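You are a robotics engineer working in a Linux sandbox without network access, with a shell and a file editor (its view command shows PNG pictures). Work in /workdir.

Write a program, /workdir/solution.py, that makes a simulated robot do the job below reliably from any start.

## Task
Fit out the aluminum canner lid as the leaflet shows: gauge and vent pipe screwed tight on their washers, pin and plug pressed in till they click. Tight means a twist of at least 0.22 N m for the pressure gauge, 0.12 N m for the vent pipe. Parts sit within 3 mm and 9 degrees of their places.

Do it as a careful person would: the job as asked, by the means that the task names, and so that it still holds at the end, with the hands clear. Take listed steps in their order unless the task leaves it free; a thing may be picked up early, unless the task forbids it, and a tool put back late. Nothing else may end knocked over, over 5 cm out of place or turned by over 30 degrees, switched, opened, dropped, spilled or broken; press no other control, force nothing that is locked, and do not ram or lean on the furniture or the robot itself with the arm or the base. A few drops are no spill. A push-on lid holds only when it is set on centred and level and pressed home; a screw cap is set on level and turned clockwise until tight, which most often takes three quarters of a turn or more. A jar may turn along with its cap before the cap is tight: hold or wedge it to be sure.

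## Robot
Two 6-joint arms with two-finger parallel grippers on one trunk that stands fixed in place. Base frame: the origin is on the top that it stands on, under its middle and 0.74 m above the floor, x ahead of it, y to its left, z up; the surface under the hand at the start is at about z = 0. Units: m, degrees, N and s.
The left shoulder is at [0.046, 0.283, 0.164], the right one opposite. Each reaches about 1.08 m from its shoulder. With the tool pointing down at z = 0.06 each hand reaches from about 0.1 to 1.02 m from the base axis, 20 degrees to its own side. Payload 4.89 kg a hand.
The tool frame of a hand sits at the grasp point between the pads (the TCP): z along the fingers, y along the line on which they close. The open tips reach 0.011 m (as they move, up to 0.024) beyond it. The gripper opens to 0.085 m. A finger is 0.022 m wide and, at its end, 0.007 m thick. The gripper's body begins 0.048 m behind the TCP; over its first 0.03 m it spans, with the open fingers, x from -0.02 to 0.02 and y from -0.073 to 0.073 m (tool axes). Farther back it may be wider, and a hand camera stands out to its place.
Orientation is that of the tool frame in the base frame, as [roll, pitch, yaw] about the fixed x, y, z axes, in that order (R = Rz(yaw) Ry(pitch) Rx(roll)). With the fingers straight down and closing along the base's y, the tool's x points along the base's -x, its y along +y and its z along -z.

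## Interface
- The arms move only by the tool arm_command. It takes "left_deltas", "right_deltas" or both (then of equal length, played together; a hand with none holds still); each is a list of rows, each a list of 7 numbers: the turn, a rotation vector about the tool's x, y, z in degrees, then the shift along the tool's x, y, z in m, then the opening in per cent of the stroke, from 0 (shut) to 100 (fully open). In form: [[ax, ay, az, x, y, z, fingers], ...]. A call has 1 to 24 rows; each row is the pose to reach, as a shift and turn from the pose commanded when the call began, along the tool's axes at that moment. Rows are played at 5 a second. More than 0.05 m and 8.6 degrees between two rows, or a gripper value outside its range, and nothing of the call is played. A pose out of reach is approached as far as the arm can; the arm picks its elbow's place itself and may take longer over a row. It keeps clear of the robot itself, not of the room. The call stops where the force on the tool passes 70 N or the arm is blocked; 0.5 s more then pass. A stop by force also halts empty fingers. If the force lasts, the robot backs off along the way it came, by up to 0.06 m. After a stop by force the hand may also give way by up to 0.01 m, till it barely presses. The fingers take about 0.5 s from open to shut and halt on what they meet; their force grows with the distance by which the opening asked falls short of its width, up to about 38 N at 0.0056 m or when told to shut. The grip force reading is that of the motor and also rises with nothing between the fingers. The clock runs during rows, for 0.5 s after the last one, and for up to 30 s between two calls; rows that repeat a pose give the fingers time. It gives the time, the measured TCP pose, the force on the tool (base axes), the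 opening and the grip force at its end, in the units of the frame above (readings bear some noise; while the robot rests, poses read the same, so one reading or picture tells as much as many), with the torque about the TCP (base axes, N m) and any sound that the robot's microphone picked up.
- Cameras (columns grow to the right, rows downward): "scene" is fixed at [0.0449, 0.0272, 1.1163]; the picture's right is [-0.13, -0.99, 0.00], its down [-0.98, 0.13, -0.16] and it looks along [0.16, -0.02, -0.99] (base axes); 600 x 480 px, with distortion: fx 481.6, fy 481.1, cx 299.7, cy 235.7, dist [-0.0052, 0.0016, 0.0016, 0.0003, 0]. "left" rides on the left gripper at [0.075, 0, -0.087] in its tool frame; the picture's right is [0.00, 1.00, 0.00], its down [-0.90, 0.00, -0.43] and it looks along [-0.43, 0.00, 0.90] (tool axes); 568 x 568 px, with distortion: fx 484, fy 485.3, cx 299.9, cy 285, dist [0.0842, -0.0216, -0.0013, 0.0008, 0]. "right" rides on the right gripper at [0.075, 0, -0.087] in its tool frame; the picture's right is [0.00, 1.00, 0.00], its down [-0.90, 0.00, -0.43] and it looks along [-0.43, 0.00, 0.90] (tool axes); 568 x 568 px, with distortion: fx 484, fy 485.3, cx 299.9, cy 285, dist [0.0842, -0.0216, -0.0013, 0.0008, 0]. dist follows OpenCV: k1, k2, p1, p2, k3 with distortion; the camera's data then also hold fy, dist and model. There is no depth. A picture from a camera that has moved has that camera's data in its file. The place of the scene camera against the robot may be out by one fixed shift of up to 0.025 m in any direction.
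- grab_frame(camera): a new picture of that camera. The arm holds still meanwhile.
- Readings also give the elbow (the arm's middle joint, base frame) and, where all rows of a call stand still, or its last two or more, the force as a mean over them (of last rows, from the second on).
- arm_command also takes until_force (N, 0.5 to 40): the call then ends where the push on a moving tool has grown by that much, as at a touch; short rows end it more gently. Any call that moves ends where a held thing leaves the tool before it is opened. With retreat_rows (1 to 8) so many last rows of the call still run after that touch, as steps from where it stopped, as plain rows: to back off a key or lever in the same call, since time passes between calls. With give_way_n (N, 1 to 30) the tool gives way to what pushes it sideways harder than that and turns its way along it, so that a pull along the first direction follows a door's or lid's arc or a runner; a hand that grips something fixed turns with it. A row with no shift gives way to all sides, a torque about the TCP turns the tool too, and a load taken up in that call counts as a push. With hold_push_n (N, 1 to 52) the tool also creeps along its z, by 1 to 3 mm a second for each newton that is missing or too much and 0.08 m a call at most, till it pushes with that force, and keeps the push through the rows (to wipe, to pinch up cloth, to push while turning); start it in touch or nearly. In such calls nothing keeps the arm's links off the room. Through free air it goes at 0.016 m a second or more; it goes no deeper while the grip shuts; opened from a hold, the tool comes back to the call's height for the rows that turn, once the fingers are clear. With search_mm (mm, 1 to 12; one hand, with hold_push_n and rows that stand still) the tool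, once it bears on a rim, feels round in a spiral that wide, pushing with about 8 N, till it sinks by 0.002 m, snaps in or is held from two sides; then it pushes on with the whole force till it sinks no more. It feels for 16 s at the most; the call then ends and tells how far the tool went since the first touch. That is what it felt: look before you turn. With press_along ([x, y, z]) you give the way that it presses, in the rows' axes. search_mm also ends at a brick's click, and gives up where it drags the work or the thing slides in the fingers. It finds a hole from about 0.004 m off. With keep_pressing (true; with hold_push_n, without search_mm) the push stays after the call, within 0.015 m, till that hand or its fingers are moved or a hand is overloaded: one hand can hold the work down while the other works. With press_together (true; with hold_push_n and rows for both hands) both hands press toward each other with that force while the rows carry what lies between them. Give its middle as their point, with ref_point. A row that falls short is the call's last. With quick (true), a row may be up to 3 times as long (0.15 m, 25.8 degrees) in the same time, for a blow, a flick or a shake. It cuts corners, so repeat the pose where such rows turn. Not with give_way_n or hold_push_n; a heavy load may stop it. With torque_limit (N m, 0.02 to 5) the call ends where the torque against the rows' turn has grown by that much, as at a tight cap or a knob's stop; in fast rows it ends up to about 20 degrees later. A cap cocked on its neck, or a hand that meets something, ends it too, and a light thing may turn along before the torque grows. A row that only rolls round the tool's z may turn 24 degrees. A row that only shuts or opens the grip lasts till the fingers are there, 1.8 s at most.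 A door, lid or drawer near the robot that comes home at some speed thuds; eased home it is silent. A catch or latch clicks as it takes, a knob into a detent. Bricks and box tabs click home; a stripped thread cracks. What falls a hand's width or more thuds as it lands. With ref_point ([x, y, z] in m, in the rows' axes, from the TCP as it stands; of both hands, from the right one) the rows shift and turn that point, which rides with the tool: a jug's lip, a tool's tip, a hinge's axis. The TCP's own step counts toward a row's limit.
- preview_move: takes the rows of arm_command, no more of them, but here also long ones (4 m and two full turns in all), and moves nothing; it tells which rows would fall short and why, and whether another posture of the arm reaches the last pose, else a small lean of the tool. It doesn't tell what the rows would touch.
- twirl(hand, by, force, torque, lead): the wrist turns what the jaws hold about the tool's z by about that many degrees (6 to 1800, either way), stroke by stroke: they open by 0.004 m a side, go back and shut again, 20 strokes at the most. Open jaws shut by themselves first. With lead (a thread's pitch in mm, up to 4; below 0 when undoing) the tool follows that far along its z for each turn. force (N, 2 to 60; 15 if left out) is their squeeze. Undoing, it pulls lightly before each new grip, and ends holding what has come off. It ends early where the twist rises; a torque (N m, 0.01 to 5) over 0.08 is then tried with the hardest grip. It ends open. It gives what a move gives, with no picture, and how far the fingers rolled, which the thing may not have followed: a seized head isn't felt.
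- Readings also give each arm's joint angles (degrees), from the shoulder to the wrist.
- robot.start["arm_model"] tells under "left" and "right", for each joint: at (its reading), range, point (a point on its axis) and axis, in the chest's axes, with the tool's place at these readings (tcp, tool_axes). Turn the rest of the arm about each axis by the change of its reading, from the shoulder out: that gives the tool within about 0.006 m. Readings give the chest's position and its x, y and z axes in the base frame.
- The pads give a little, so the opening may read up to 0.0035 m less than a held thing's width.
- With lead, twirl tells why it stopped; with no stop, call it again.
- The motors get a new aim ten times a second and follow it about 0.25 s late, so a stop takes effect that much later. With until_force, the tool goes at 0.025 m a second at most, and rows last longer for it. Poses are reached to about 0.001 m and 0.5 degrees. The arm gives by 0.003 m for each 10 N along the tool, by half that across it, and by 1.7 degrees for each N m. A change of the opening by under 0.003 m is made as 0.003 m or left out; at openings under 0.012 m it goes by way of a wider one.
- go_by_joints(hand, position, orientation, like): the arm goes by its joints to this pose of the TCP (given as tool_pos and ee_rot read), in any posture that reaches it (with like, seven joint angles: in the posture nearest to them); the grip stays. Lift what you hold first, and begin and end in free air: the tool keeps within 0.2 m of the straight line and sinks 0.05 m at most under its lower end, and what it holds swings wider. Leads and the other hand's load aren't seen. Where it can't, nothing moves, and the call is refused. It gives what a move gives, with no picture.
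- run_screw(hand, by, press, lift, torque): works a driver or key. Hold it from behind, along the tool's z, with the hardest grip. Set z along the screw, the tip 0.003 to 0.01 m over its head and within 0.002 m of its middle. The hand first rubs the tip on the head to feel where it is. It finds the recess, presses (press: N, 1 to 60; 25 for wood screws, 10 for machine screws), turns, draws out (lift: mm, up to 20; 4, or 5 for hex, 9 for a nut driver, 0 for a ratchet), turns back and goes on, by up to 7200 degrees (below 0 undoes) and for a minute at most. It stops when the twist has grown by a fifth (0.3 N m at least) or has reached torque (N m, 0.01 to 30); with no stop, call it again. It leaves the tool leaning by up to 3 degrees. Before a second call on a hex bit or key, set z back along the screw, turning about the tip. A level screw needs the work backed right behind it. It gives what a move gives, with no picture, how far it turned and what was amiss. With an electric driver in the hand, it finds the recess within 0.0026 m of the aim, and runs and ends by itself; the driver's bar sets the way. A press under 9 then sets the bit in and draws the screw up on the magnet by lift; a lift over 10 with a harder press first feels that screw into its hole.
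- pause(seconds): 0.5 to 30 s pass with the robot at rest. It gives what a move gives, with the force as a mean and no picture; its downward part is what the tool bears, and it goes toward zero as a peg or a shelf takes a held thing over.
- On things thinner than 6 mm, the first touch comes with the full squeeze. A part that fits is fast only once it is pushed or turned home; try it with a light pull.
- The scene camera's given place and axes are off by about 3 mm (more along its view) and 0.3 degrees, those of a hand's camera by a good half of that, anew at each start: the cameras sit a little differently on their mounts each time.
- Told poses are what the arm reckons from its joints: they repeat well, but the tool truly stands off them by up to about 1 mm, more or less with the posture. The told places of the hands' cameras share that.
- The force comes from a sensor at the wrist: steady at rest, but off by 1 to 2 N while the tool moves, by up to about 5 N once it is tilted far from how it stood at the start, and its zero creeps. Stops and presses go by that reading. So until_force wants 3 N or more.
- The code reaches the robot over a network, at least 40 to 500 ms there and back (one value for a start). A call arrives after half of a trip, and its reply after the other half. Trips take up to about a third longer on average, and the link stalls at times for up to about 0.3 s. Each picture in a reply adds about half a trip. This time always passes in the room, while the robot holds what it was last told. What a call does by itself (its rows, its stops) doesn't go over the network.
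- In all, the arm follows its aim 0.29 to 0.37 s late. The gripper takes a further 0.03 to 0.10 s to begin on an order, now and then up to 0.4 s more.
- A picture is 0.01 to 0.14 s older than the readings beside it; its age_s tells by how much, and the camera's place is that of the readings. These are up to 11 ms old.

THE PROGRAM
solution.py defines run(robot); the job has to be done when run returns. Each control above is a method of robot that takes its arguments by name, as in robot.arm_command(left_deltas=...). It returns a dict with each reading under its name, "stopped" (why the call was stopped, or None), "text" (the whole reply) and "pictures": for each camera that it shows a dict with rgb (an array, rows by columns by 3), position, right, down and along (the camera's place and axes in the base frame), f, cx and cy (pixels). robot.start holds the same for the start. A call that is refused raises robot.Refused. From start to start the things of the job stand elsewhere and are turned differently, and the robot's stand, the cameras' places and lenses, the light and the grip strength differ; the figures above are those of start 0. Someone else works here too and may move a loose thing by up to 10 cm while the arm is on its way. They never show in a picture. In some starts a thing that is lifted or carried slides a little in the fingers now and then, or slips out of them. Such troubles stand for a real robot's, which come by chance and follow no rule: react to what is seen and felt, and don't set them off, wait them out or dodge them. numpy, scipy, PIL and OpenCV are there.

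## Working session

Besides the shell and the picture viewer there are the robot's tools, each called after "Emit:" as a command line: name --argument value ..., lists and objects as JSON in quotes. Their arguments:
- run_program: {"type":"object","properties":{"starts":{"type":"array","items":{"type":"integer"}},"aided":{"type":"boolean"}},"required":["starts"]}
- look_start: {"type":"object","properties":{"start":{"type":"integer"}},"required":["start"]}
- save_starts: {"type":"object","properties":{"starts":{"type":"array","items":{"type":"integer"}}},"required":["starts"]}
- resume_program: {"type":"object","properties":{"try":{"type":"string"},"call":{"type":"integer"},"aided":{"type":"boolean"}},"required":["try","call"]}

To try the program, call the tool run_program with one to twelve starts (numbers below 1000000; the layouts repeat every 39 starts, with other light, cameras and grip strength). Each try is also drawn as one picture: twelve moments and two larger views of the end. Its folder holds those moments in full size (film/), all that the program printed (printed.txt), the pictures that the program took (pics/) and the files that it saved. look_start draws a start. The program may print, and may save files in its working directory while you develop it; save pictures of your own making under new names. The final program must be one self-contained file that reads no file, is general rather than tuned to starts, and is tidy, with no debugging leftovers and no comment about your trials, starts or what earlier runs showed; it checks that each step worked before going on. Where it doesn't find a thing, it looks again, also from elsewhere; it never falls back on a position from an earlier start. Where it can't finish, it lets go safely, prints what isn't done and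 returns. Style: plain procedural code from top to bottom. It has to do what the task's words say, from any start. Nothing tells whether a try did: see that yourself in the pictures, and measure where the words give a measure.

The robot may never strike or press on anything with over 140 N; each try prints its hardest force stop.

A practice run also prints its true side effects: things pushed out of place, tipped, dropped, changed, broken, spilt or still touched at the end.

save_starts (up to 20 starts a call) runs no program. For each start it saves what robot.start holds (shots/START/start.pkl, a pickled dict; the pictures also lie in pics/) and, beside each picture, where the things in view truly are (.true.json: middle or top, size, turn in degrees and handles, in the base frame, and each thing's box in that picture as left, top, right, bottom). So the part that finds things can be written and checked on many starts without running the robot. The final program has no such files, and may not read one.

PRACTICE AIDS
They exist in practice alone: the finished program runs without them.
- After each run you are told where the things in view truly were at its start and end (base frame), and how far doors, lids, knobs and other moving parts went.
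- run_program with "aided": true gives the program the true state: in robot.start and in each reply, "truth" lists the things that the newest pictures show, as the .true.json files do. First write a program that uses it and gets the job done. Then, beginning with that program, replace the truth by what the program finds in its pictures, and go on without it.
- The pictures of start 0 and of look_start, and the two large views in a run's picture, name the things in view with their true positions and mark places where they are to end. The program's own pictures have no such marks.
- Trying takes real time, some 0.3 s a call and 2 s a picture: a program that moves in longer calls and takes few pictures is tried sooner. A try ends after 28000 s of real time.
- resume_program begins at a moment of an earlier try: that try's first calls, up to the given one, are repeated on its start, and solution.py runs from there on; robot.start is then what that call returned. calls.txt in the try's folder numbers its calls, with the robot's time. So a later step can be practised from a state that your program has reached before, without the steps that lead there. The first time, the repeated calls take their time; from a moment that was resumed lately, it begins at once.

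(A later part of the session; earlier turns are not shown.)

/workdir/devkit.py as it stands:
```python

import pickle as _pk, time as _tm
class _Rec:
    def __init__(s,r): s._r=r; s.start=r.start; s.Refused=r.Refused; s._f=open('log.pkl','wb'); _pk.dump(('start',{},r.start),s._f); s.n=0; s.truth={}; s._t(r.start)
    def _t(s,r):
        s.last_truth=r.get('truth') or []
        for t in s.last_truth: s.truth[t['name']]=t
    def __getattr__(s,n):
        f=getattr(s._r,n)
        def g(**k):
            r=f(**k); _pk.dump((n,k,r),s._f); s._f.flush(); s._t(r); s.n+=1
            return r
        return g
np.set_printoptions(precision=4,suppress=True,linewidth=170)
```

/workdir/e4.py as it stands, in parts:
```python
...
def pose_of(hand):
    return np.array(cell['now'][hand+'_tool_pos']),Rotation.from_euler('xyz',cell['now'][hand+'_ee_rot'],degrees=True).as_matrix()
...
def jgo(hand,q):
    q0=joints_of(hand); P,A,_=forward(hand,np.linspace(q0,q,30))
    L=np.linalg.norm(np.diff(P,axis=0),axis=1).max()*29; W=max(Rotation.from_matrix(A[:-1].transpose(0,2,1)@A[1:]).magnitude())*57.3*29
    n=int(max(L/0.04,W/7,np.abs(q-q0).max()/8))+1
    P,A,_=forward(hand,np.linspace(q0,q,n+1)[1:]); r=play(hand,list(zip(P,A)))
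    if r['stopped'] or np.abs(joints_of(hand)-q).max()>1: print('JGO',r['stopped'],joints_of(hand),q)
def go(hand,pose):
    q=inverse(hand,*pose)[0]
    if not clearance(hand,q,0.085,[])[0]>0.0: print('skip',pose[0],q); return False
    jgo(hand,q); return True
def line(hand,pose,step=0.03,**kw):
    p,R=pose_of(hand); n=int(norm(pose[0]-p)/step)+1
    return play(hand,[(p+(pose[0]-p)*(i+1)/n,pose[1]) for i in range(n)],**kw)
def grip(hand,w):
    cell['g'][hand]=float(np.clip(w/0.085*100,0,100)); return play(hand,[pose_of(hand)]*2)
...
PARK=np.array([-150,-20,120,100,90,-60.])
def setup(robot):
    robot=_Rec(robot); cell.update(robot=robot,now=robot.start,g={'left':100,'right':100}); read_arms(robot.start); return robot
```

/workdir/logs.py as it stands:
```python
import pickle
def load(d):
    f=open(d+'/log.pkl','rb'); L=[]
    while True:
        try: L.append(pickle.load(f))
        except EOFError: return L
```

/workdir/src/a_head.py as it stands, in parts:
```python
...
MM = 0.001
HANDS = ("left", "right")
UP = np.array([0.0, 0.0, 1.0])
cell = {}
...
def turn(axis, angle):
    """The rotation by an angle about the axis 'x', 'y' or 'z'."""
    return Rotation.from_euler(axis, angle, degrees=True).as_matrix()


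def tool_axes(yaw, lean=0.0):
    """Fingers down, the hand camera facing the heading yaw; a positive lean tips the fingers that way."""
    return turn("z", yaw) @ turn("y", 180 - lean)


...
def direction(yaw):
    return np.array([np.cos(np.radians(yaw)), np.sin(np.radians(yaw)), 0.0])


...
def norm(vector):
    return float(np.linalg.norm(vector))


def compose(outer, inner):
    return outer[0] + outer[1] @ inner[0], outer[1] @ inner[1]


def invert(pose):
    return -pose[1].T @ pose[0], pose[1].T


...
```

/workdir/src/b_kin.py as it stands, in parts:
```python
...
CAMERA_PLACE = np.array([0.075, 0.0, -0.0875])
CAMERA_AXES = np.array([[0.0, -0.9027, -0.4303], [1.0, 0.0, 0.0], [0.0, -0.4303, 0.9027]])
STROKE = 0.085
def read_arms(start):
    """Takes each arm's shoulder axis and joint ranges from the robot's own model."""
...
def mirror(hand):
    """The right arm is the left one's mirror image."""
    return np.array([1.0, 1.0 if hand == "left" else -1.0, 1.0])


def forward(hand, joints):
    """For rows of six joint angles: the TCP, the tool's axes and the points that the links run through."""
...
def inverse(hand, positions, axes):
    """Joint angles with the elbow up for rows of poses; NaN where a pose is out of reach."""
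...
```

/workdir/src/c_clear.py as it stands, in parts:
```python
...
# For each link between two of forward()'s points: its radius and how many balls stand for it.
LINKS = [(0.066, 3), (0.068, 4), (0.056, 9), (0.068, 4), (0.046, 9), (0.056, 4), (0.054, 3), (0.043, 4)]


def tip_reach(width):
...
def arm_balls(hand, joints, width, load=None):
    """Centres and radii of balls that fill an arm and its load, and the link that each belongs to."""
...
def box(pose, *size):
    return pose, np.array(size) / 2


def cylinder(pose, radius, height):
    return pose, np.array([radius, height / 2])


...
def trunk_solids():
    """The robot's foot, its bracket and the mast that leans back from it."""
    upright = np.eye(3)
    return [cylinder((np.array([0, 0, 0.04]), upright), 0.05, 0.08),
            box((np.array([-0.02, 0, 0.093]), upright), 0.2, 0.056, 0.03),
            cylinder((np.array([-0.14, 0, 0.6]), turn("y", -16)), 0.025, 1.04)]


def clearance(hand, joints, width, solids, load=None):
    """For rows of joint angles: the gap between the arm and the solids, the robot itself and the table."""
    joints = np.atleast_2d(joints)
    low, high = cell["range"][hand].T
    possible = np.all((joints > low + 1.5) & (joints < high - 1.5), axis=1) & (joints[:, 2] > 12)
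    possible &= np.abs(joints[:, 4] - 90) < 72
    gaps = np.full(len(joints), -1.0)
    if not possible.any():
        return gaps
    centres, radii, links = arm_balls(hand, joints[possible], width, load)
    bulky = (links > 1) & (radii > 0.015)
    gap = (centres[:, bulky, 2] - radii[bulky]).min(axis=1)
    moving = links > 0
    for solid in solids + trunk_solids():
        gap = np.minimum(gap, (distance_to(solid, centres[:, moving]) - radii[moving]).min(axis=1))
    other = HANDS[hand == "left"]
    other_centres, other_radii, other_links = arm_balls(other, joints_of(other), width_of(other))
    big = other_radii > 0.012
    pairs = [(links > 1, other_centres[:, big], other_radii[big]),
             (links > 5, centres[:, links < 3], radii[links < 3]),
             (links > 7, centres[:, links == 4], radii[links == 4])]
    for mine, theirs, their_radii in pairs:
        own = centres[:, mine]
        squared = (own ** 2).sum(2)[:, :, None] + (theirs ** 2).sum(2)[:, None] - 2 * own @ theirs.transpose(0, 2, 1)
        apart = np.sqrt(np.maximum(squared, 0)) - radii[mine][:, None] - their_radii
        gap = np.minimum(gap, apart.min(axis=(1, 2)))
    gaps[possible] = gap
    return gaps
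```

View /workdir/v/a.png

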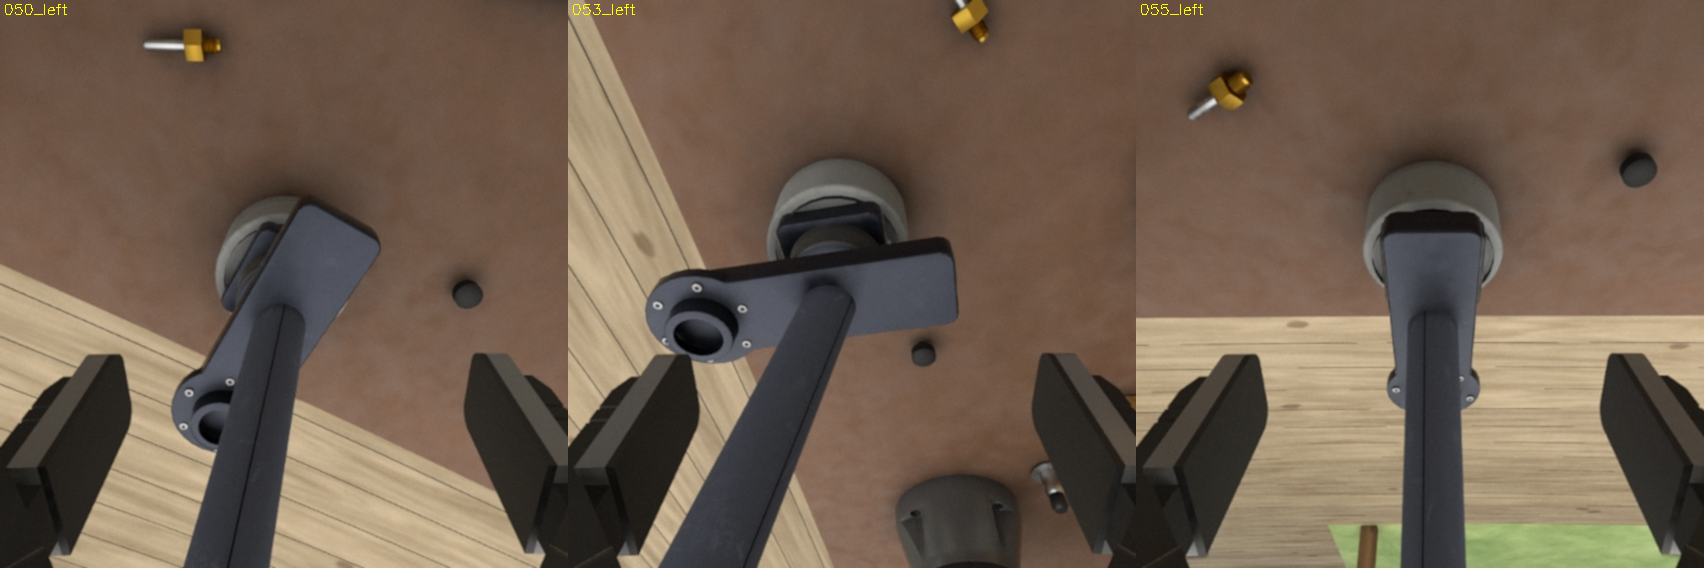

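```bash
cd /workdir; cat > t5.py <<'E'
exec(open('src/a_head.py').read()+open('src/b_kin.py').read())
np.set_printoptions(precision=4,suppress=True,linewidth=170)
from logs import load
L=load('runs/007_start29')
def ray(p,uv):
    K=np.array([[p['f'],0,p['cx']],[0,p['fy'],p['cy']],[0,0,1]])
    n=cv2.undistortPoints(np.array([[uv]],float),K,p['dist'])[0,0]
    d=n[0]*p['right']+n[1]*p['down']+p['along']; return p['position'],d/norm(d)
def tri(o):
    A=0;b=0
    for i,uv in o:
        c,d=ray(L[i][2]['pictures']['left'],uv); M=np.eye(3)-np.outer(d,d); A=A+M;b=b+M@c
    return np.linalg.solve(A,b)
print(tri([(42,(305,200)),(44,(380,252)),(46,(247,234))]),tri([(42,(382,243)),(44,(390,318)),(46,(347,235))]))
print('pole foot',tri([(42,(282,322)),(44,(260,302)),(46,(297,325))]))
for i,uv in [(46,(297,162)),(44,(270,159)),(46,(100,317))]:
    c,d=ray(L[i][2]['pictures']['left'],uv); print(c-d*c[2]/d[2])
# pole direction: planes through its centre line
N=[]
for i,a,b in [(42,(282,322),(228,567)),(44,(260,302),(145,567)),(46,(297,325),(298,567))]:
    p=L[i][2]['pictures']['left']; N.append(np.cross(ray(p,a)[1],ray(p,b)[1]))
print(np.linalg.svd(np.array(N))[2][-1])
E
python3 t5.py
cat > e5.py <<'E'
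def prev(h,pose):
    d,R=compose(invert(pose_of(h)),pose)
    r=cell['robot'].preview_move(**{h+'_deltas':[[*map(float,Rotation.from_matrix(R).as_rotvec(degrees=True)),*map(float,d),30]]})
    return r
def run(robot):
    robot=setup(robot)
    for h in HANDS:
        p,R=pose_of(h); line(h,(np.array([0.42,p[1],0.36]),R))
    jgo('right',PARK)
    h='left'
    def test(h,tag,p,yaw,lean):
        pose=(np.array(p),tool_axes(yaw,lean)); q=inverse(h,*pose)[0]
        r=prev(h,pose); print(tag,p,yaw,lean,q.round(0),'mine',clearance(h,q,0.025,[]).round(3),r['text'][:230].replace('\n',' '))
        return r
    go(h,(np.array([0.42,0.4,0.15]),tool_axes(0)));grip(h,0.025)
    for x in (0.33,0.31,0.30,0.29,0.27): r=test(h,'near',[x,0.42,0.025],0,0)
    print(r.keys())
    for x in (0.33,0.31,0.29,0.27): test(h,'near',[x,0.42,0.2],0,0)
    for x in (0.28,0.24,0.2): test(h,'nearlean',[x,0.42,0.025],0,-30)
    go(h,(np.array([0.25,0.1,0.15]),tool_axes(0)))
    for x,y,yaw in [(0.15,0,90),(0.13,0,90),(0.11,0,90),(0.13,0,170),(0.11,0,170),(0.083,0.049,170),(0.083,0.049,-90),(0.083,0.049,-135),(0.03,0.09,-90),(0.03,0.07,-90)]:
        test(h,'pole',[x,y,0.025],yaw if yaw<100 else yaw-360,0)
    go(h,(np.array([0.42,0.4,0.25]),tool_axes(0))); jgo(h,PARK)
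    h='right'
    go(h,(np.array([0.42,-0.3,0.25]),tool_axes(0)));go(h,(np.array([0.25,0.2,0.2]),tool_axes(90)));grip(h,0.05)
    for x,y,yaw in [(0.074,0.27,90),(0.074,0.293,90),(0.074,0.31,90),(0.212,0.384,150),(0.18,0.384,150),(0.112,0.277,90),(0.174,0.394,150)]:
        test(h,'other',[x,y,0.025],yaw,0)
E
cat src/a_head.py src/b_kin.py src/c_clear.py devkit.py e4.py e5.py > solution.py
```

```text
[0.0704 0.0269 0.1036] [ 0.0713 -0.0235  0.1036]
pole foot [-0.0034  0.0018  0.1025]
[0.0495 0.0019 0.    ]
[ 0.0064  0.0498 -0.    ]
[-0.1149  0.1878  0.    ]
[-0.2107  0.0015  0.9775]
```

Emit:
run_program --starts '[29]'

```text
start 29: the program ran to its end; ended at 40 s after 43 calls; force stops 0; side effects: none; picture: runs/008_start29/film.png
truly, at the start (base frame, m): aluminum lid middle [0.357, -0.004, 0.016], turned -91.0 degrees; red washer middle [0.335, -0.275, 0.028], turned -94.0 degrees; blue washer middle [0.283, -0.271, 0.028], turned -94.0 degrees; weight regulator middle [0.168, -0.354, 0.024], turned -168.0 degrees; weight ring middle [0.498, 0.245, 0.005], turned 90.0 degrees; weight ring middle [0.3, 0.46, 0.005], turned 73.0 degrees; pressure gauge middle [0.443, 0.313, 0.012], turned -140.0 degrees; vent pipe middle [0.097, 0.13, 0.009], turned -150.0 degrees; lock pin middle [0.44, 0.224, 0.009], turned -111.0 degrees; safety plug middle [0.049, -0.139, 0.01], turned 73.0 degrees; leaflet middle [0.654, 0.064, 0.133], turned -89.0 degrees; fitting block middle [0.29, 0.25, 0.009], turned -90.0 degrees; washer block middle [0.283, -0.271, 0.013], turned -94.0 degrees
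truly, at the end (base frame, m): aluminum lid middle [0.357, -0.004, 0.016], turned -91.0 degrees; weight regulator middle [0.168, -0.354, 0.024], turned -168.0 degrees; weight ring middle [0.498, 0.245, 0.005], turned 90.0 degrees; weight ring middle [0.3, 0.46, 0.005], turned 73.0 degrees; pressure gauge middle [0.443, 0.313, 0.012], turned -140.0 degrees; vent pipe middle [0.097, 0.13, 0.009], turned -150.0 degrees; lock pin middle [0.44, 0.224, 0.009], turned -111.0 degrees; safety plug middle [0.049, -0.139, 0.01], turned 73.0 degrees; fitting block middle [0.29, 0.25, 0.009], turned -90.0 degrees; leaflet middle [0.654, 0.064, 0.133], turned -89.0 degrees
.0 degrees; another posture of the arm reaches the last pose)
pole [0.11, 0, 0.025] -190 0 [  65.    9.  134.  144.   90. -125.] mine [0.] left hand would fall short: row 1 (row 1: joint 6 at its end (1 is at the shoulder); short by 0.065 m and 52.0 degrees; another posture of the arm reaches the last pose)
pole [0.083, 0.049, 0.025] -190 0 [  65.    3.  142.  145.   90. -125.] mine [-0.027] left hand would fall short: row 1 (row 1: joint 6 at its end (1 is at the shoulder); short by 0.065 m and 52.0 degrees; another posture of the arm reaches the last pose)
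pole [0.083, 0.049, 0.025] -90 0 [ 65.   3. 142. 145.  90. -25.] mine [-0.006] every row is in reach
pole [0.083, 0.049, 0.025] -135 0 [ 65.   3. 142. 145.  90. -70.] mine [-0.006] every row is in reach
pole [0.03, 0.09, 0.025] -90 0 [ 71.  -3. 148. 145.  90. -19.] mine [0.021] every row is in reach
pole [0.03, 0.07, 0.025] -90 0 [ 72.   0. 145. 145.  90. -18.] mine [0.001] every row is in reach
other [0.074, 0.27, 0.025] 90 0 [ 78.  38.  88. 126.  90. -12.] mine [0.041] every row is in reach
other [0.074, 0.293, 0.025] 90 0 [ 78.  41.  84. 124.  90. -12.] mine [0.018] right hand would fall short: row 1 (row 1: the arm would meet the other arm; short by 0.011 m and 0.0 degrees; no clear posture reaches the last pose from here; it does with the tool turned by [0.0, 15.0, 0.0] degrees about the ba
other [0.074, 0.31, 0.025] 90 0 [ 78.  42.  80. 122.  90. -12.] mine [0.001] right hand would fall short: row 1 (row 1: the arm would meet the other arm; short by 0.042 m and 0.0 degrees; no clear posture reaches the last pose from here; it does with the tool turned by [11.0, 11.0, 0.0] degrees about the b
other [0.212, 0.384, 0.025] 150 0 [ 70.  54.  58. 112.  90. -80.] mine [0.035] every row is in reach
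other [0.18, 0.384, 0.025] 150 0 [ 72.  53.  60. 113.  90. -78.] mine [0.014] right hand would fall short: row 1 (row 1: the arm would meet the other arm; short by 0.025 m and 6.0 degrees; no clear posture reaches the last pose from here; it does with the tool turned by [-4.0, 14.0, 0.0] degrees about the b
other [0.112, 0.277, 0.025] 90 0 [ 75.  39.  87. 126.  90. -15.] mine [0.042] every row is in reach
other [0.174, 0.394, 0.025] 150 0 [ 73.  55.  57. 111.  90. -77.] mine [0.003] right hand would fall short: row 1 (row 1: the arm would meet the other arm; short by 0.044 m and 10.0 degrees; no clear posture reaches the last pose from here; it does with the tool turned by [-4.0, 14.0, 0.0] degrees about the
```

```bash
cd /workdir; head -18 runs/008_start29/printed.txt | sed 's/hand would fall short: row 1 (row 1://' | cut -c1-190
```

```text
near [0.33, 0.42, 0.025] 0 0 [-30. -15. 157. 142.  90. -30.] mine [0.047] every row is in reach
near [0.31, 0.42, 0.025] 0 0 [-32. -20. 159. 139.  90. -32.] mine [0.03] every row is in reach
near [0.3, 0.42, 0.025] 0 0 [-34. -23. 160. 137.  90. -34.] mine [0.021] left  the arm would meet the robot's body; short by 0.01 m and 0.0 degrees; no clear posture reaches the last pose fr
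near [0.29, 0.42, 0.025] 0 0 [-36. -27. 162. 135.  90. -36.] mine [0.013] left  the arm would meet the robot's body; short by 0.017 m and 0.0 degrees; no clear posture reaches the last pose 
near [0.27, 0.42, 0.025] 0 0 [-40. -35. 164. 129.  90. -40.] mine [-1.] left  the arm would meet the robot's body; short by 0.032 m and 0.0 degrees; no clear posture reaches the last pose fr
dict_keys(['stopped', 'text', 'left hand would fall short', 'pictures'])
near [0.33, 0.42, 0.2] 0 0 [-30. -36. 136.  99.  90. -30.] mine [0.078] every row is in reach
near [0.31, 0.42, 0.2] 0 0 [-32. -41. 137.  96.  90. -32.] mine [0.056] every row is in reach
near [0.29, 0.42, 0.2] 0 0 [-36. -46. 138.  93.  90. -36.] mine [0.032] every row is in reach
near [0.27, 0.42, 0.2] 0 0 [-40. -51. 139.  89.  90. -40.] mine [0.005] every row is in reach
nearlean [0.28, 0.42, 0.025] 0 -30 [-23.  -2. 144. 114. 101. -20.] mine [0.062] every row is in reach
nearlean [0.24, 0.42, 0.025] 0 -30 [-26.  -9. 150. 113. 103. -23.] mine [0.052] every row is in reach
nearlean [0.2, 0.42, 0.025] 0 -30 [-31. -18. 155. 111. 105. -27.] mine [0.012] every row is in reach
pole [0.15, 0, 0.025] 90 0 [ 60.  10. 133. 144.  90. 150.] mine [-0.003] every row is in reach
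pole [0.13, 0, 0.025] 90 0 [ 62.  10. 134. 144.  90. 152.] mine [-0.023] every row is in reach
pole [0.11, 0, 0.025] 90 0 [ 65.   9. 134. 144.  90. 155.] mine [-0.036] every row is in reach
pole [0.13, 0, 0.025] -190 0 [  62.   10.  134.  144.   90. -128.] mine [0.017] left  joint 6 at its end (1 is at the shoulder); short by 0.059 m and 51.0 degrees; another posture of the arm
pole [0.11, 0, 0.025] -190 0 [  65.    9.  134.  144.   90. -125.] mine [0.] left  joint 6 at its end (1 is at the shoulder); short by 0.065 m and 52.0 degrees; another posture of the arm re
```

```bash
cd /workdir; cat > t6.py <<'E'
import pickle
exec(open('src/a_head.py').read()+open('src/b_kin.py').read())
def rect(f,o,ex,ey,xr,yr,k=10):
    p=pickle.load(open(f+'.pkl','rb'))
    K=np.array([[p['f'],0,p['cx']],[0,p['fy'],p['cy']],[0,0,1]]); C=np.array([p['right'],p['down'],p['along']])
    xs=np.arange(xr[0]*k,xr[1]*k)/k; ys=np.arange(yr[1]*k,yr[0]*k,-1)/k
    X=np.array(o)+MM*(xs[None,:,None]*ex+ys[:,None,None]*ey)
    uv=cv2.projectPoints(((X-p['position'])@C.T).reshape(-1,3),np.zeros(3),np.zeros(3),K,p['dist'])[0].reshape(len(ys),len(xs),2).astype(np.float32)
    im=cv2.remap(p['rgb'][...,::-1].copy(),uv[...,0],uv[...,1],cv2.INTER_CUBIC)
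    im=(255*(im/255.)**0.7).astype(np.uint8); g=im.copy()
    for x in range(xr[0],xr[1]):
        if x%5==0: cv2.line(g,((x-xr[0])*k,0),((x-xr[0])*k,len(ys)),(255,255,0),1); cv2.putText(im,str(x),((x-xr[0])*k,12),0,0.4,(255,255,255))
    for y in range(yr[0],yr[1]):
        if y%5==0: cv2.line(g,(0,(yr[1]-y)*k),(len(xs),(yr[1]-y)*k),(255,255,0),1); cv2.putText(im,str(y),(0,(yr[1]-y)*k),0,0.4,(255,255,255))
    return cv2.addWeighted(im,0.7,g,0.3,0)
A='runs/006_start1/';B='runs/005_start4/'
def top(f,c,yaw,xr,yr): return rect(f,c,direction(yaw),direction(yaw+90),xr,yr)
def side(f,c,xr,yr):
    p=pickle.load(open(f+'.pkl','rb')); return rect(f,c,-p['right'],UP,xr,yr)
ims=[top(A+'vent0',[0.51,0.206,0.0085],-120,(-30,30),(-15,15)),top(A+'pin0',[0.463,0.196,0.0085],-155,(-20,20),(-15,15)),top(B+'gauge0',[0.497,0.287,0.0115],38,(-45,45),(-15,15)),
 side(A+'reg4',[0.212,-0.232,0],(-25,25),(-15,58)),side(B+'plug3',[0.224,-0.184,0],(-18,18),(-15,35)),top(A+'ring0',[0.538,0.336,0.01],0,(-25,25),(-25,25)),top(B+'lid0',[0.324+0.042*np.cos(np.radians(173)),0.029+0.042*np.sin(np.radians(173)),0.031],0,(-22,22),(-22,22))]
M=np.zeros((1040,1900,3),np.uint8);x=y=0
for i,a in enumerate(ims):
    if i==3: x=0;y=305
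    M[y:y+a.shape[0],x:x+a.shape[1]]=a; x+=a.shape[1]
cv2.imwrite('v/a.png',M)
E
python3 t6.py
```

```text
(no output)
```

View /workdir/v/a.png

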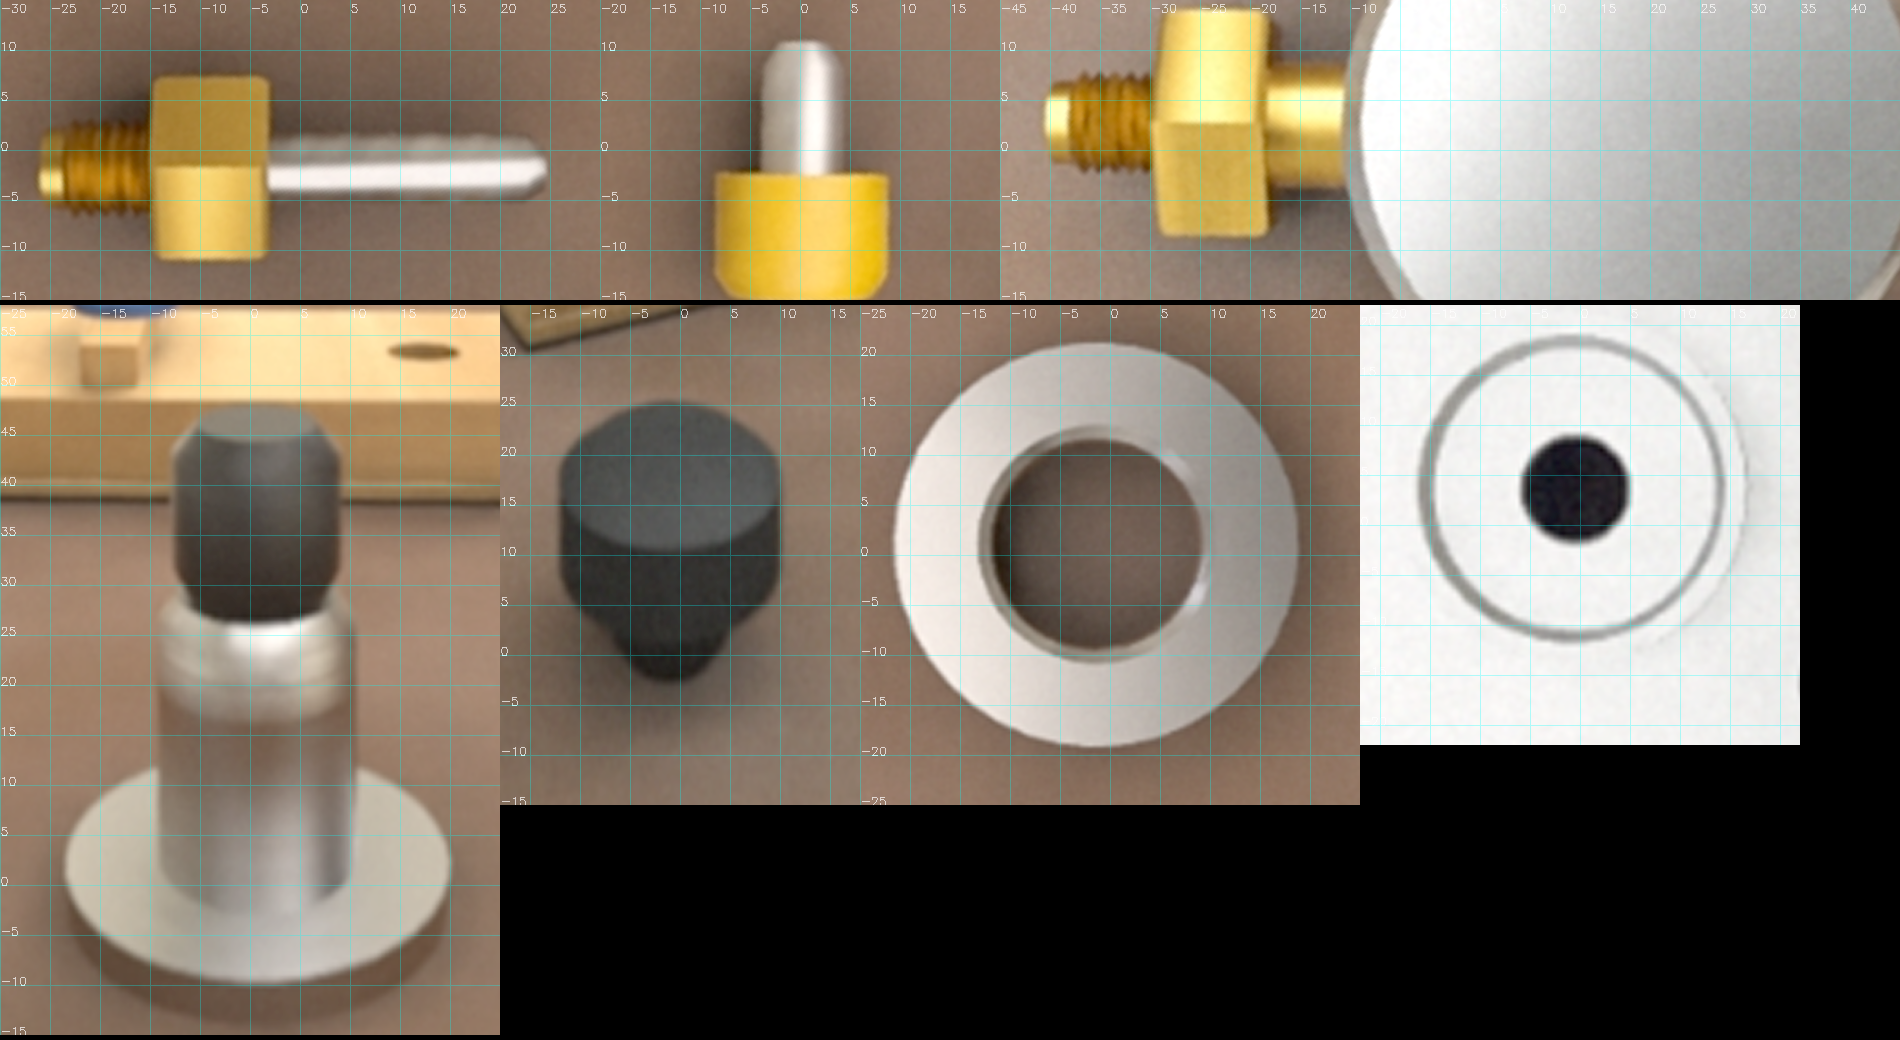

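```bash
cd /workdir; python3 - <<'E'
import re
s=open('src/c_clear.py').read()
s=s.replace('''    return [cylinder((np.array([0, 0, 0.04]), upright), 0.05, 0.08),
            box((np.array([-0.02, 0, 0.093]), upright), 0.2, 0.056, 0.03),
            cylinder((np.array([-0.14, 0, 0.6]), turn("y", -16)), 0.025, 1.04)]''','''    return [cylinder((np.array([0, 0, 0.045]), upright), 0.05, 0.09),
            box((np.array([-0.022, 0, 0.095]), upright), 0.19, 0.054, 0.02),
            cylinder((np.array([-0.109, 0, 0.59]), turn("y", -12.2)), 0.02, 1.0)]''')
s=s.replace('''& (joints[:, 2] > 12)
    possible &= np.abs(joints[:, 4] - 90) < 72''','''
    possible &= (np.abs(joints[:, 2] - 90) < 68) & (np.abs(joints[:, 4] - 90) < 72)''').replace("axis=1) \n","axis=1)\n")
s=s.replace('''    pairs = [(links > 1, other_centres[:, big], other_radii[big]),
             (links > 5, centres[:, links < 3], radii[links < 3]),
''','''    pairs = [(links > 1, other_centres[:, big], other_radii[big] + SELF_GAP),
             (links > 5, centres[:, links < 3], radii[links < 3] + SELF_GAP),
''')
s=s.replace('''(0.043, 4)]
''','''(0.043, 4)]
SELF_GAP = 0.026
''')
open('src/c_clear.py','w').write(s)
E
cat > src/d_move.py <<'E'

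# ---------------------------------------------------------------- moving

PARKED = np.array([-155.0, -20.0, 115.0, 95.0, 90.0, -60.0])
RAISED = np.array([0.0, -15.0, 95.0, 80.0, 90.0, 0.0])


class Setback(Exception):
    """A step did not go as meant; the caller looks again and retries."""


def joints_of(hand):
    return np.delete(np.array(cell["now"][hand + "_joint angles"], float), 2)


def width_of(hand):
    return float(cell["now"][hand + "_grip_width"])


def force_on(hand):
    return np.array(cell["now"][hand + "_ft_force"], float)


def pose_of(hand):
    axes = Rotation.from_euler("xyz", cell["now"][hand + "_ee_rot"], degrees=True).as_matrix()
    return np.array(cell["now"][hand + "_tool_pos"], float), axes


def call(control, **arguments):
    """Runs one of the robot's moving controls and keeps its readings."""
    try:
        cell["now"] = getattr(cell["robot"], control)(**arguments)
    except cell["robot"].Refused as refusal:
        raise Setback(f"{control} was refused: {refusal}") from None
    return cell["now"]


def play(hand, poses, **options):
    """Sends the TCP through poses, a row each; returns the last reply."""
    for first in range(0, len(poses), 20):
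        rows, here = [], invert(pose_of(hand))
        for pose in poses[first:first + 20]:
            shift, axes = compose(here, pose)
            row = np.r_[Rotation.from_matrix(axes).as_rotvec(degrees=True), shift, cell["opening"][hand] / STROKE * 100]
            rows.append(row.tolist())
        reply = call("arm_command", **{hand + "_deltas": rows}, **options)
        if reply["stopped"]:
            break
    return reply


def between(start, end, shares):
    """Poses on the straight way from one pose to another."""
    swing = Rotation.from_matrix(start[1].T @ end[1]).as_rotvec()
    return [(start[0] + s * (end[0] - start[0]), start[1] @ Rotation.from_rotvec(s * swing).as_matrix()) for s in shares]


def glide(hand, pose, step=0.015, **options):
    """Moves the TCP in a straight line, by one step a row."""
    here = pose_of(hand)
    swing = np.degrees(Rotation.from_matrix(here[1].T @ pose[1]).magnitude())
    count = int(max(norm(pose[0] - here[0]) / step, swing / 6)) + 1
    return play(hand, between(here, pose, np.arange(1, count + 1) / count), **options)


def settle(hand, pose):
    """Takes out what the last move has left between the TCP and a pose."""
    for _ in range(2):
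        here = pose_of(hand)
        if norm(here[0] - pose[0]) < 0.25 * MM and Rotation.from_matrix(here[1].T @ pose[1]).magnitude() < 0.004:
            break
        glide(hand, pose)


def grip(hand, opening):
    """Asks the fingers for an opening and returns the width that they reach."""
    cell["opening"][hand] = float(np.clip(opening, 0, STROKE))
    play(hand, [pose_of(hand)] * 2)
    return width_of(hand)


def route(hand, goal):
    """Joint angles to pass on a free way to the goal: as low as is safe, or else by way of other postures."""
    start, width, load = joints_of(hand), width_of(hand), load_balls(hand)
    solids = known_solids() + [box((np.array([0.4, 0, 0]), np.eye(3)), 1.4, 2.0, 2 * clutter_height())]
    ends = forward(hand, [start, goal])
    end_gaps = clearance(hand, [start, goal], width, solids, load)
    firm_gaps = clearance(hand, [start, goal], width, solids[:-1], load)

    def free(a, b):
        joints = np.linspace(a, b, int(np.abs(a - b).max() / 2.5) + 4)
        away = np.linalg.norm(forward(hand, joints)[0][:, None] - ends[0], axis=2)
        for things, gaps, slope in ((solids, end_gaps, 0.5), (solids[:-1], firm_gaps, 0.1)):
            needed = np.minimum(0.012, (gaps - 1.5 * MM + slope * away).min(axis=1))
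            if not np.all(clearance(hand, joints, width, things, load) >= needed):
                return False
        return True

    def lifted(end, height):
        position = np.r_[ends[0][end, :2], max(height, ends[0][end, 2])]
        return inverse(hand, position, ends[1][end])[0]

    if free(start, goal):
        return [goal]
    heights = (0.09, 0.12, 0.16, 0.21, 0.28, 0.36)
    outs, ins = ([q for q in (lifted(end, height) for height in heights) if np.isfinite(q).all()] for end in (0, 1))
    outs = [start] + [q for q in outs if np.abs(q - start).max() > 0.5 and free(start, q)]
    ins = [goal] + [q for q in ins if np.abs(q - goal).max() > 0.5 and free(q, goal)]
    for i, j in sorted(itertools.product(range(len(outs)), range(len(ins))), key=sum)[1:]:
        if free(outs[i], ins[j]):
            return [outs[i], ins[j], goal]
    chance = np.random.default_rng(0)
    for attempt in range(150):
        a, b = outs[-1 - attempt % 2 * chance.integers(len(outs))], ins[-1 - attempt % 2 * chance.integers(len(ins))]
        stops = [np.r_[q[0], RAISED[1:5], q[5]] + chance.normal(size=6) * [25, 15, 15, 20, 15, 50] * min(attempt / 30, 1)
                 for q in (a, b)]
        if free(a, stops[0]) and free(stops[1], b) and free(*stops):
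            return [a, *stops, b, goal]
    raise Setback(f"no free way for the {hand} arm")


def travel_to_joints(hand, goal):
    """Follows a free route in rows that start and end gently."""
    corners = [joints_of(hand)] + route(hand, goal)
    joints = np.vstack([np.linspace(a, b, 60) for a, b in zip(corners, corners[1:])])
    tcp, axes, _ = forward(hand, joints)
    swing = np.degrees(Rotation.from_matrix(axes[:-1].transpose(0, 2, 1) @ axes[1:]).magnitude())
    rows = np.max([np.linalg.norm(np.diff(tcp, axis=0), axis=1) / 0.04, swing / 7.5,
                   np.abs(np.diff(joints, axis=0)).max(axis=1) / 8], axis=0)
    if cell["held"][hand]:
        rows = rows * 1.4
    rows = np.r_[0, np.cumsum(rows + 1e-9)]
    marks = np.linspace(0, rows[-1], int(rows[-1]) + 2)
    marks = np.r_[marks[1] / 2, marks[1:-1], marks[-1] - marks[1] / 2, marks[-1], marks[-1]]
    tcp, axes, _ = forward(hand, np.stack([np.interp(marks, rows, column) for column in joints.T], axis=1))
    reply = play(hand, list(zip(tcp, axes)))
    if reply["stopped"] or norm(pose_of(hand)[0] - tcp[-1]) > 0.006:
        raise Setback(f"the {hand} arm did not get there: {reply['stopped'] or 'it fell short'}")


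def park(hand):
    if np.abs(joints_of(hand) - PARKED).max() > 5:
        travel_to_joints(hand, PARKED)


def travel(hand, pose):
    """Parks the other arm and brings this one to a pose."""
    park(HANDS[hand == "left"])
    goal = inverse(hand, *pose)[0]
    if not np.isfinite(goal).all():
        raise Setback(f"a pose is out of the {hand} arm's reach")
    travel_to_joints(hand, goal)

E
python3 - <<'E'
s=open('/workdir/src/c_clear.py').read()
s=s.replace("arm_balls(other, joints_of(other), width_of(other))","arm_balls(other, joints_of(other) if as_it_stands else PARKED, STROKE)")
s=s.replace("def clearance(hand, joints, width, solids, load=None):","def clearance(hand, joints, width, solids, load=None, as_it_stands=False):")
s=s.replace('''the robot itself and the table."""''','''the robot itself and the table.

    The other arm counts as parked, unless it is to be taken as it stands.
    """''')
open('/workdir/src/c_clear.py','w').write(s)
s=open('/workdir/src/d_move.py').read()
s=s.replace("width, solids, load)","width, solids, load, True)").replace("solids[:-1], load)","solids[:-1], load, True)").replace("things, load)","things, load, True)")
open('/workdir/src/d_move.py','w').write(s)
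E
cat > e6.py <<'E'
def load_balls(h): return None
def clutter_height(): return 0.085
def known_solids():
    t=cell['robot'].truth.get('leaflet')
    if t is None: return [box((np.array([0.72,0,0.135]),np.eye(3)),0.4,0.9,0.27)]
    c=(np.array(t['centre']),turn('z',t['yaw']+90)@turn('y',-54))
    return [box(compose(c,(np.array([0,0,-0.04]),np.eye(3))),0.33,0.43,0.09)]
def view(c,dist,yaw,lean):
    R=tool_axes(yaw,lean); return np.array(c)-dist*R@CAMERA_AXES[:,2]-R@CAMERA_PLACE,R
def look(hands,c,dist,leans):
    best=None
    for h in hands:
        for lean in leans:
            V=[view(c,dist,y,lean) for y in range(-180,180,20)]
            q=inverse(h,[v[0] for v in V],[v[1] for v in V]); g=clearance(h,q,0.085,known_solids())
            for v,qq,gg in zip(V,q,g):
                if gg>0.015:
                    cost=np.abs(qq-joints_of(h)).max()+3*abs(lean-leans[0])
                    if best is None or cost<best[0]: best=(cost,h,v)
    if best is None: print('no view',c); return
    travel(best[1],best[2]); cell['robot'].grab_frame(camera=best[1])
def run(robot):
    robot=_Rec(robot); cell.update(robot=robot,now=robot.start,opening={h:STROKE for h in HANDS},held={h:None for h in HANDS}); read_arms(robot.start)
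    for h in HANDS:
        p,R=pose_of(h); glide(h,(np.r_[p[0]-0.03,p[1],max(p[2]+0.03,0.36)],R),0.04)
    seen=[]
    for h in HANDS:
        s=mirror(h)[1]
        for c,yaw,lean in [((0.47,0.40),0,-10),((0.45,0.02),0,-10),((0.17,0.14),-90,-15),((0.10,-0.36),-90,-5)]:
            try:
                v=view([c[0],c[1]*s,0],0.46,yaw*s,lean); travel(h,v); robot.grab_frame(camera=h); seen+=robot.last_truth
            except Setback as e: print(h,c,e,inverse(h,*v),clearance(h,inverse(h,*v),0.085,known_solids()))
        if h=='right': break
    T={}
    for t in seen: T[(t['name'],tuple(t['centre']))]=t
    print(sorted(k[0] for k in T))
    for t in sorted(T.values(),key=lambda t:t['centre'][1]):
        try:
            if t['name']=='leaflet': continue
            if t['name']=='aluminum lid':
                travel('right',(np.r_[t['centre'][:2],0.135],tool_axes(-90)))
                q=joints_of('right')
                for r in (-135,-45,45,135):
                    travel_to_joints('right',np.r_[q[:5],r]); robot.grab_frame(camera='right')
            else: look(HANDS,t['centre'],0.24 if 'block' in t['name'] else 0.19+t['foot_top_z'][1],(0,-15,15))
        except Setback as e: print(t['name'],e)
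E
cat src/a_head.py src/b_kin.py src/c_clear.py src/d_move.py devkit.py e6.py > solution.py
```

```text
(no output)
```

Emit:
run_program --starts '[17,14]' --aided true

```text
start 17: the program ran to its end; ended at 2 s after 2 calls; force stops 0; side effects: none; picture: runs/009_start17/film.png
truly, at the start (base frame, m): aluminum lid middle [0.278, -0.11, 0.016], turned -178.0 degrees; red washer middle [0.371, -0.364, 0.028], turned -90.0 degrees; blue washer middle [0.319, -0.363, 0.028], turned -90.0 degrees; weight regulator middle [0.38, -0.479, 0.024], turned -42.0 degrees; weight ring middle [0.461, 0.256, 0.005], turned -11.0 degrees; weight ring middle [0.077, 0.283, 0.005], turned -37.0 degrees; pressure gauge middle [0.112, 0.277, 0.017], turned 51.0 degrees; vent pipe middle [0.515, 0.094, 0.009], turned 5.0 degrees; lock pin middle [0.362, 0.278, 0.009], turned 54.0 degrees; washer block middle [0.319, -0.363, 0.013], turned -90.0 degrees; fitting block middle [0.29, 0.15, 0.009], turned -90.0 degrees; leaflet middle [0.591, -0.18, 0.133], turned -86.0 degrees
truly, at the end (base frame, m): aluminum lid middle [0.278, -0.11, 0.016], turned -178.0 degrees; red washer middle [0.371, -0.364, 0.028], turned -90.0 degrees; blue washer middle [0.319, -0.363, 0.028], turned -90.0 degrees; weight regulator middle [0.38, -0.479, 0.024], turned -42.0 degrees; weight ring middle [0.461, 0.256, 0.005], turned -11.0 degrees; weight ring middle [0.077, 0.283, 0.005], turned -37.0 degrees; pressure gauge middle [0.112, 0.277, 0.017], turned 51.0 degrees; vent pipe middle [0.515, 0.094, 0.009], turned 5.0 degrees; lock pin middle [0.362, 0.278, 0.009], turned 54.0 degrees; fitting block middle [0.29, 0.15, 0.009], turned -90.0 degrees; washer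 block middle [0.319, -0.363, 0.013], turned -90.0 degrees
left (0.47, 0.4) no free way for the right arm [[-17.2164 -17.1063 102.8865  76.2198  92.9461 -16.97  ]] [0.108]
left (0.45, 0.02) no free way for the right arm [[33.1304  4.8487 83.7534 80.2024 84.554  32.7302]] [0.108]
left (0.17, 0.14) no free way for the right arm [[ 46.2666 -26.1106 107.9671  70.899  100.307  -42.7421]] [0.0837]
left (0.1, -0.36) no free way for the right arm [[ 75.8597  29.2127  53.1944  77.5579  91.22   -14.0886]] [-0.0309]
right (0.47, 0.4) no free way for the left arm [[-17.2464 -17.1079 102.888   76.2212  92.9511 -16.9996]] [0.108]
right (0.45, 0.02) no free way for the left arm [[33.1122  4.8282 83.7754 80.2022 84.5567 32.7121]] [0.108]
right (0.17, 0.14) no free way for the left arm [[ 46.2401 -26.1399 107.9834  70.8907 100.312  -42.7686]] [0.0837]
right (0.1, -0.36) no free way for the left arm [[ 75.8557  29.1788  53.2465  77.5761  91.2204 -14.0927]] [-0.0307]
[]

start 14: the program ran to its end; ended at 3 s after 2 calls; force stops 0; side effects: none; picture: runs/009_start14/film.png
truly, at the start (base frame, m): aluminum lid middle [0.356, -0.046, 0.016], turned -81.0 degrees; red washer middle [0.403, -0.34, 0.028], turned -105.0 degrees; blue washer middle [0.353, -0.326, 0.028], turned -105.0 degrees; weight regulator middle [0.159, -0.135, 0.024], turned -99.0 degrees; weight ring middle [0.343, 0.342, 0.005], turned 49.0 degrees; weight ring middle [0.294, 0.414, 0.005], turned 73.0 degrees; pressure gauge middle [0.462, 0.187, 0.041], turned -111.0 degrees; vent pipe middle [0.19, 0.37, 0.009], turned -134.0 degrees; lock pin middle [0.248, 0.317, 0.009], turned 86.0 degrees; safety plug middle [0.16, -0.324, 0.01], turned 29.0 degrees; leaflet middle [0.64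, -0.136, 0.133], turned -89.0 degrees; washer block middle [0.353, -0.326, 0.013], turned -105.0 degrees
truly, at the end (base frame, m): aluminum lid middle [0.356, -0.046, 0.016], turned -81.0 degrees; red washer middle [0.403, -0.34, 0.028], turned -105.0 degrees; blue washer middle [0.353, -0.326, 0.028], turned -105.0 degrees; weight regulator middle [0.159, -0.135, 0.024], turned -99.0 degrees; weight ring middle [0.343, 0.342, 0.005], turned 49.0 degrees; weight ring middle [0.294, 0.414, 0.005], turned 73.0 degrees; pressure gauge middle [0.462, 0.187, 0.041], turned -111.0 degrees; vent pipe middle [0.19, 0.37, 0.009], turned -134.0 degrees; lock pin middle [0.248, 0.317, 0.009], turned 86.0 degrees; safety plug middle [0.16, -0.324, 0.01], turned 29.0 degrees; leaflet middle [0.64, -0.136, 0.133], turned -89.0 degrees
left (0.47, 0.4) no free way for the right arm [[-17.2464 -17.1049 102.8419  76.1782  92.9511 -16.9996]] [0.1077]
left (0.45, 0.02) no free way for the right arm [[33.1122  4.8292 83.7304 80.1582 84.5567 32.7121]] [0.1077]
left (0.17, 0.14) no free way for the right arm [[ 46.2401 -26.1339 107.936   70.8494 100.312  -42.7686]] [0.0837]
left (0.1, -0.36) no free way for the right arm [[ 75.8557  29.1854  53.192   77.5283  91.2204 -14.0927]] [-0.0307]
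right (0.47, 0.4) no free way for the left arm [[-17.2164 -17.1033 102.8404  76.1768  92.9461 -16.97  ]] [0.1077]
right (0.45, 0.02) no free way for the left arm [[33.1304  4.8497 83.7085 80.1585 84.554  32.7302]] [0.1077]
right (0.17, 0.14) no free way for the left arm [[ 46.2666 -26.1046 107.9196  70.8576 100.307  -42.7421]] [0.0837]
right (0.1, -0.36) no free way for the left arm [[ 75.8597  29.2194  53.1399  77.5101  91.22   -14.0886]] [-0.0308]
[]
```

```bash
cd /workdir; python3 - <<'E'
s=open('/workdir/src/c_clear.py').read()
s=s.replace("    moving = links > 0\n","    moving = links > 1\n")
open('/workdir/src/c_clear.py','w').write(s)
s=open('/workdir/src/d_move.py').read()
s=s.replace("PARKED = np.array([-155.0, -20.0, 115.0, 95.0, 90.0, -60.0])","PARKED = np.array([-155.0, 0.0, 100.0, 100.0, 90.0, -60.0])")
open('/workdir/src/d_move.py','w').write(s)
E
cat > mock.py <<'E'
import pickle,json,sys,numpy as np
from scipy.spatial.transform import Rotation
class Mock:
    class Refused(Exception): pass
    def __init__(s,G,start):
        s.G=G; s.start=pickle.load(open(f'/workdir/shots/{start}/start.pkl','rb')); s.r=dict(s.start); s.rows=0; s.pics=0
        T={}
        for c in ['scene','left','right']:
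            for t in json.load(open(f'/workdir/shots/{start}/pics/000_{c}.true.json'))['things']: T[(t['name'],tuple(t['centre']))]=t
        s.start['truth']=s.r['truth']=list(T.values())
    def arm_command(s,**k):
        s.r=dict(s.r); s.r['stopped']=None
        for h in ('left','right'):
            if h+'_deltas' in k:
                rows=np.array(k[h+'_deltas']); s.rows+=len(rows)
                a=np.vstack([np.zeros(7),rows]); Rs=Rotation.from_rotvec(a[:,:3],degrees=True)
                assert np.linalg.norm(np.diff(a[:,3:6],axis=0),axis=1).max()<0.05 and np.degrees((Rs[:-1].inv()*Rs[1:]).magnitude()).max()<8.6
                p=np.array(s.r[h+'_tool_pos']); R=Rotation.from_euler('xyz',s.r[h+'_ee_rot'],degrees=True)
                p=p+R.apply(rows[-1,3:6]); R=R*Rs[-1]
                s.r[h+'_tool_pos']=p; s.r[h+'_ee_rot']=R.as_euler('xyz',degrees=True)
                s.r[h+'_joint angles']=np.insert(s.G['inverse'](h,p,R.as_matrix())[0],2,0); s.r[h+'_grip_width']=rows[-1,6]*0.00085
        return s.r
    def grab_frame(s,camera): s.pics+=1; return dict(truth=s.start['truth'],pictures={})
if __name__=='__main__':
    import time,os
    src=open('solution.py').read(); os.chdir('/tmp')
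    for st in map(int,sys.argv[1:]):
        G={}; exec(src,G); m=Mock(G,st); t=time.time(); G['run'](m); print('start',st,'rows',m.rows,'pics',m.pics,'cpu',round(time.time()-t,1))
E
sed -i 's/((0.10,-0.36),-90,-5)/((0.12,-0.28),-90,10)/' e6.py
cat src/a_head.py src/b_kin.py src/c_clear.py src/d_move.py devkit.py e6.py > solution.py; python3 mock.py 17 14 0 | cut -c1-200
```

```text
['aluminum lid', 'blue washer', 'fitting block', 'leaflet', 'lock pin', 'pressure gauge', 'red washer', 'vent pipe', 'washer block', 'weight regulator', 'weight ring', 'weight ring']
start 17 rows 416 pics 22 cpu 0.6
['aluminum lid', 'blue washer', 'leaflet', 'lock pin', 'pressure gauge', 'red washer', 'safety plug', 'vent pipe', 'washer block', 'weight regulator', 'weight ring', 'weight ring']
start 14 rows 431 pics 22 cpu 0.6
['aluminum lid', 'blue washer', 'fitting block', 'leaflet', 'lock pin', 'pressure gauge', 'red washer', 'safety plug', 'vent pipe', 'washer block', 'weight regulator', 'weight ring', 'weight ring']
start 0 rows 449 pics 23 cpu 0.6
```

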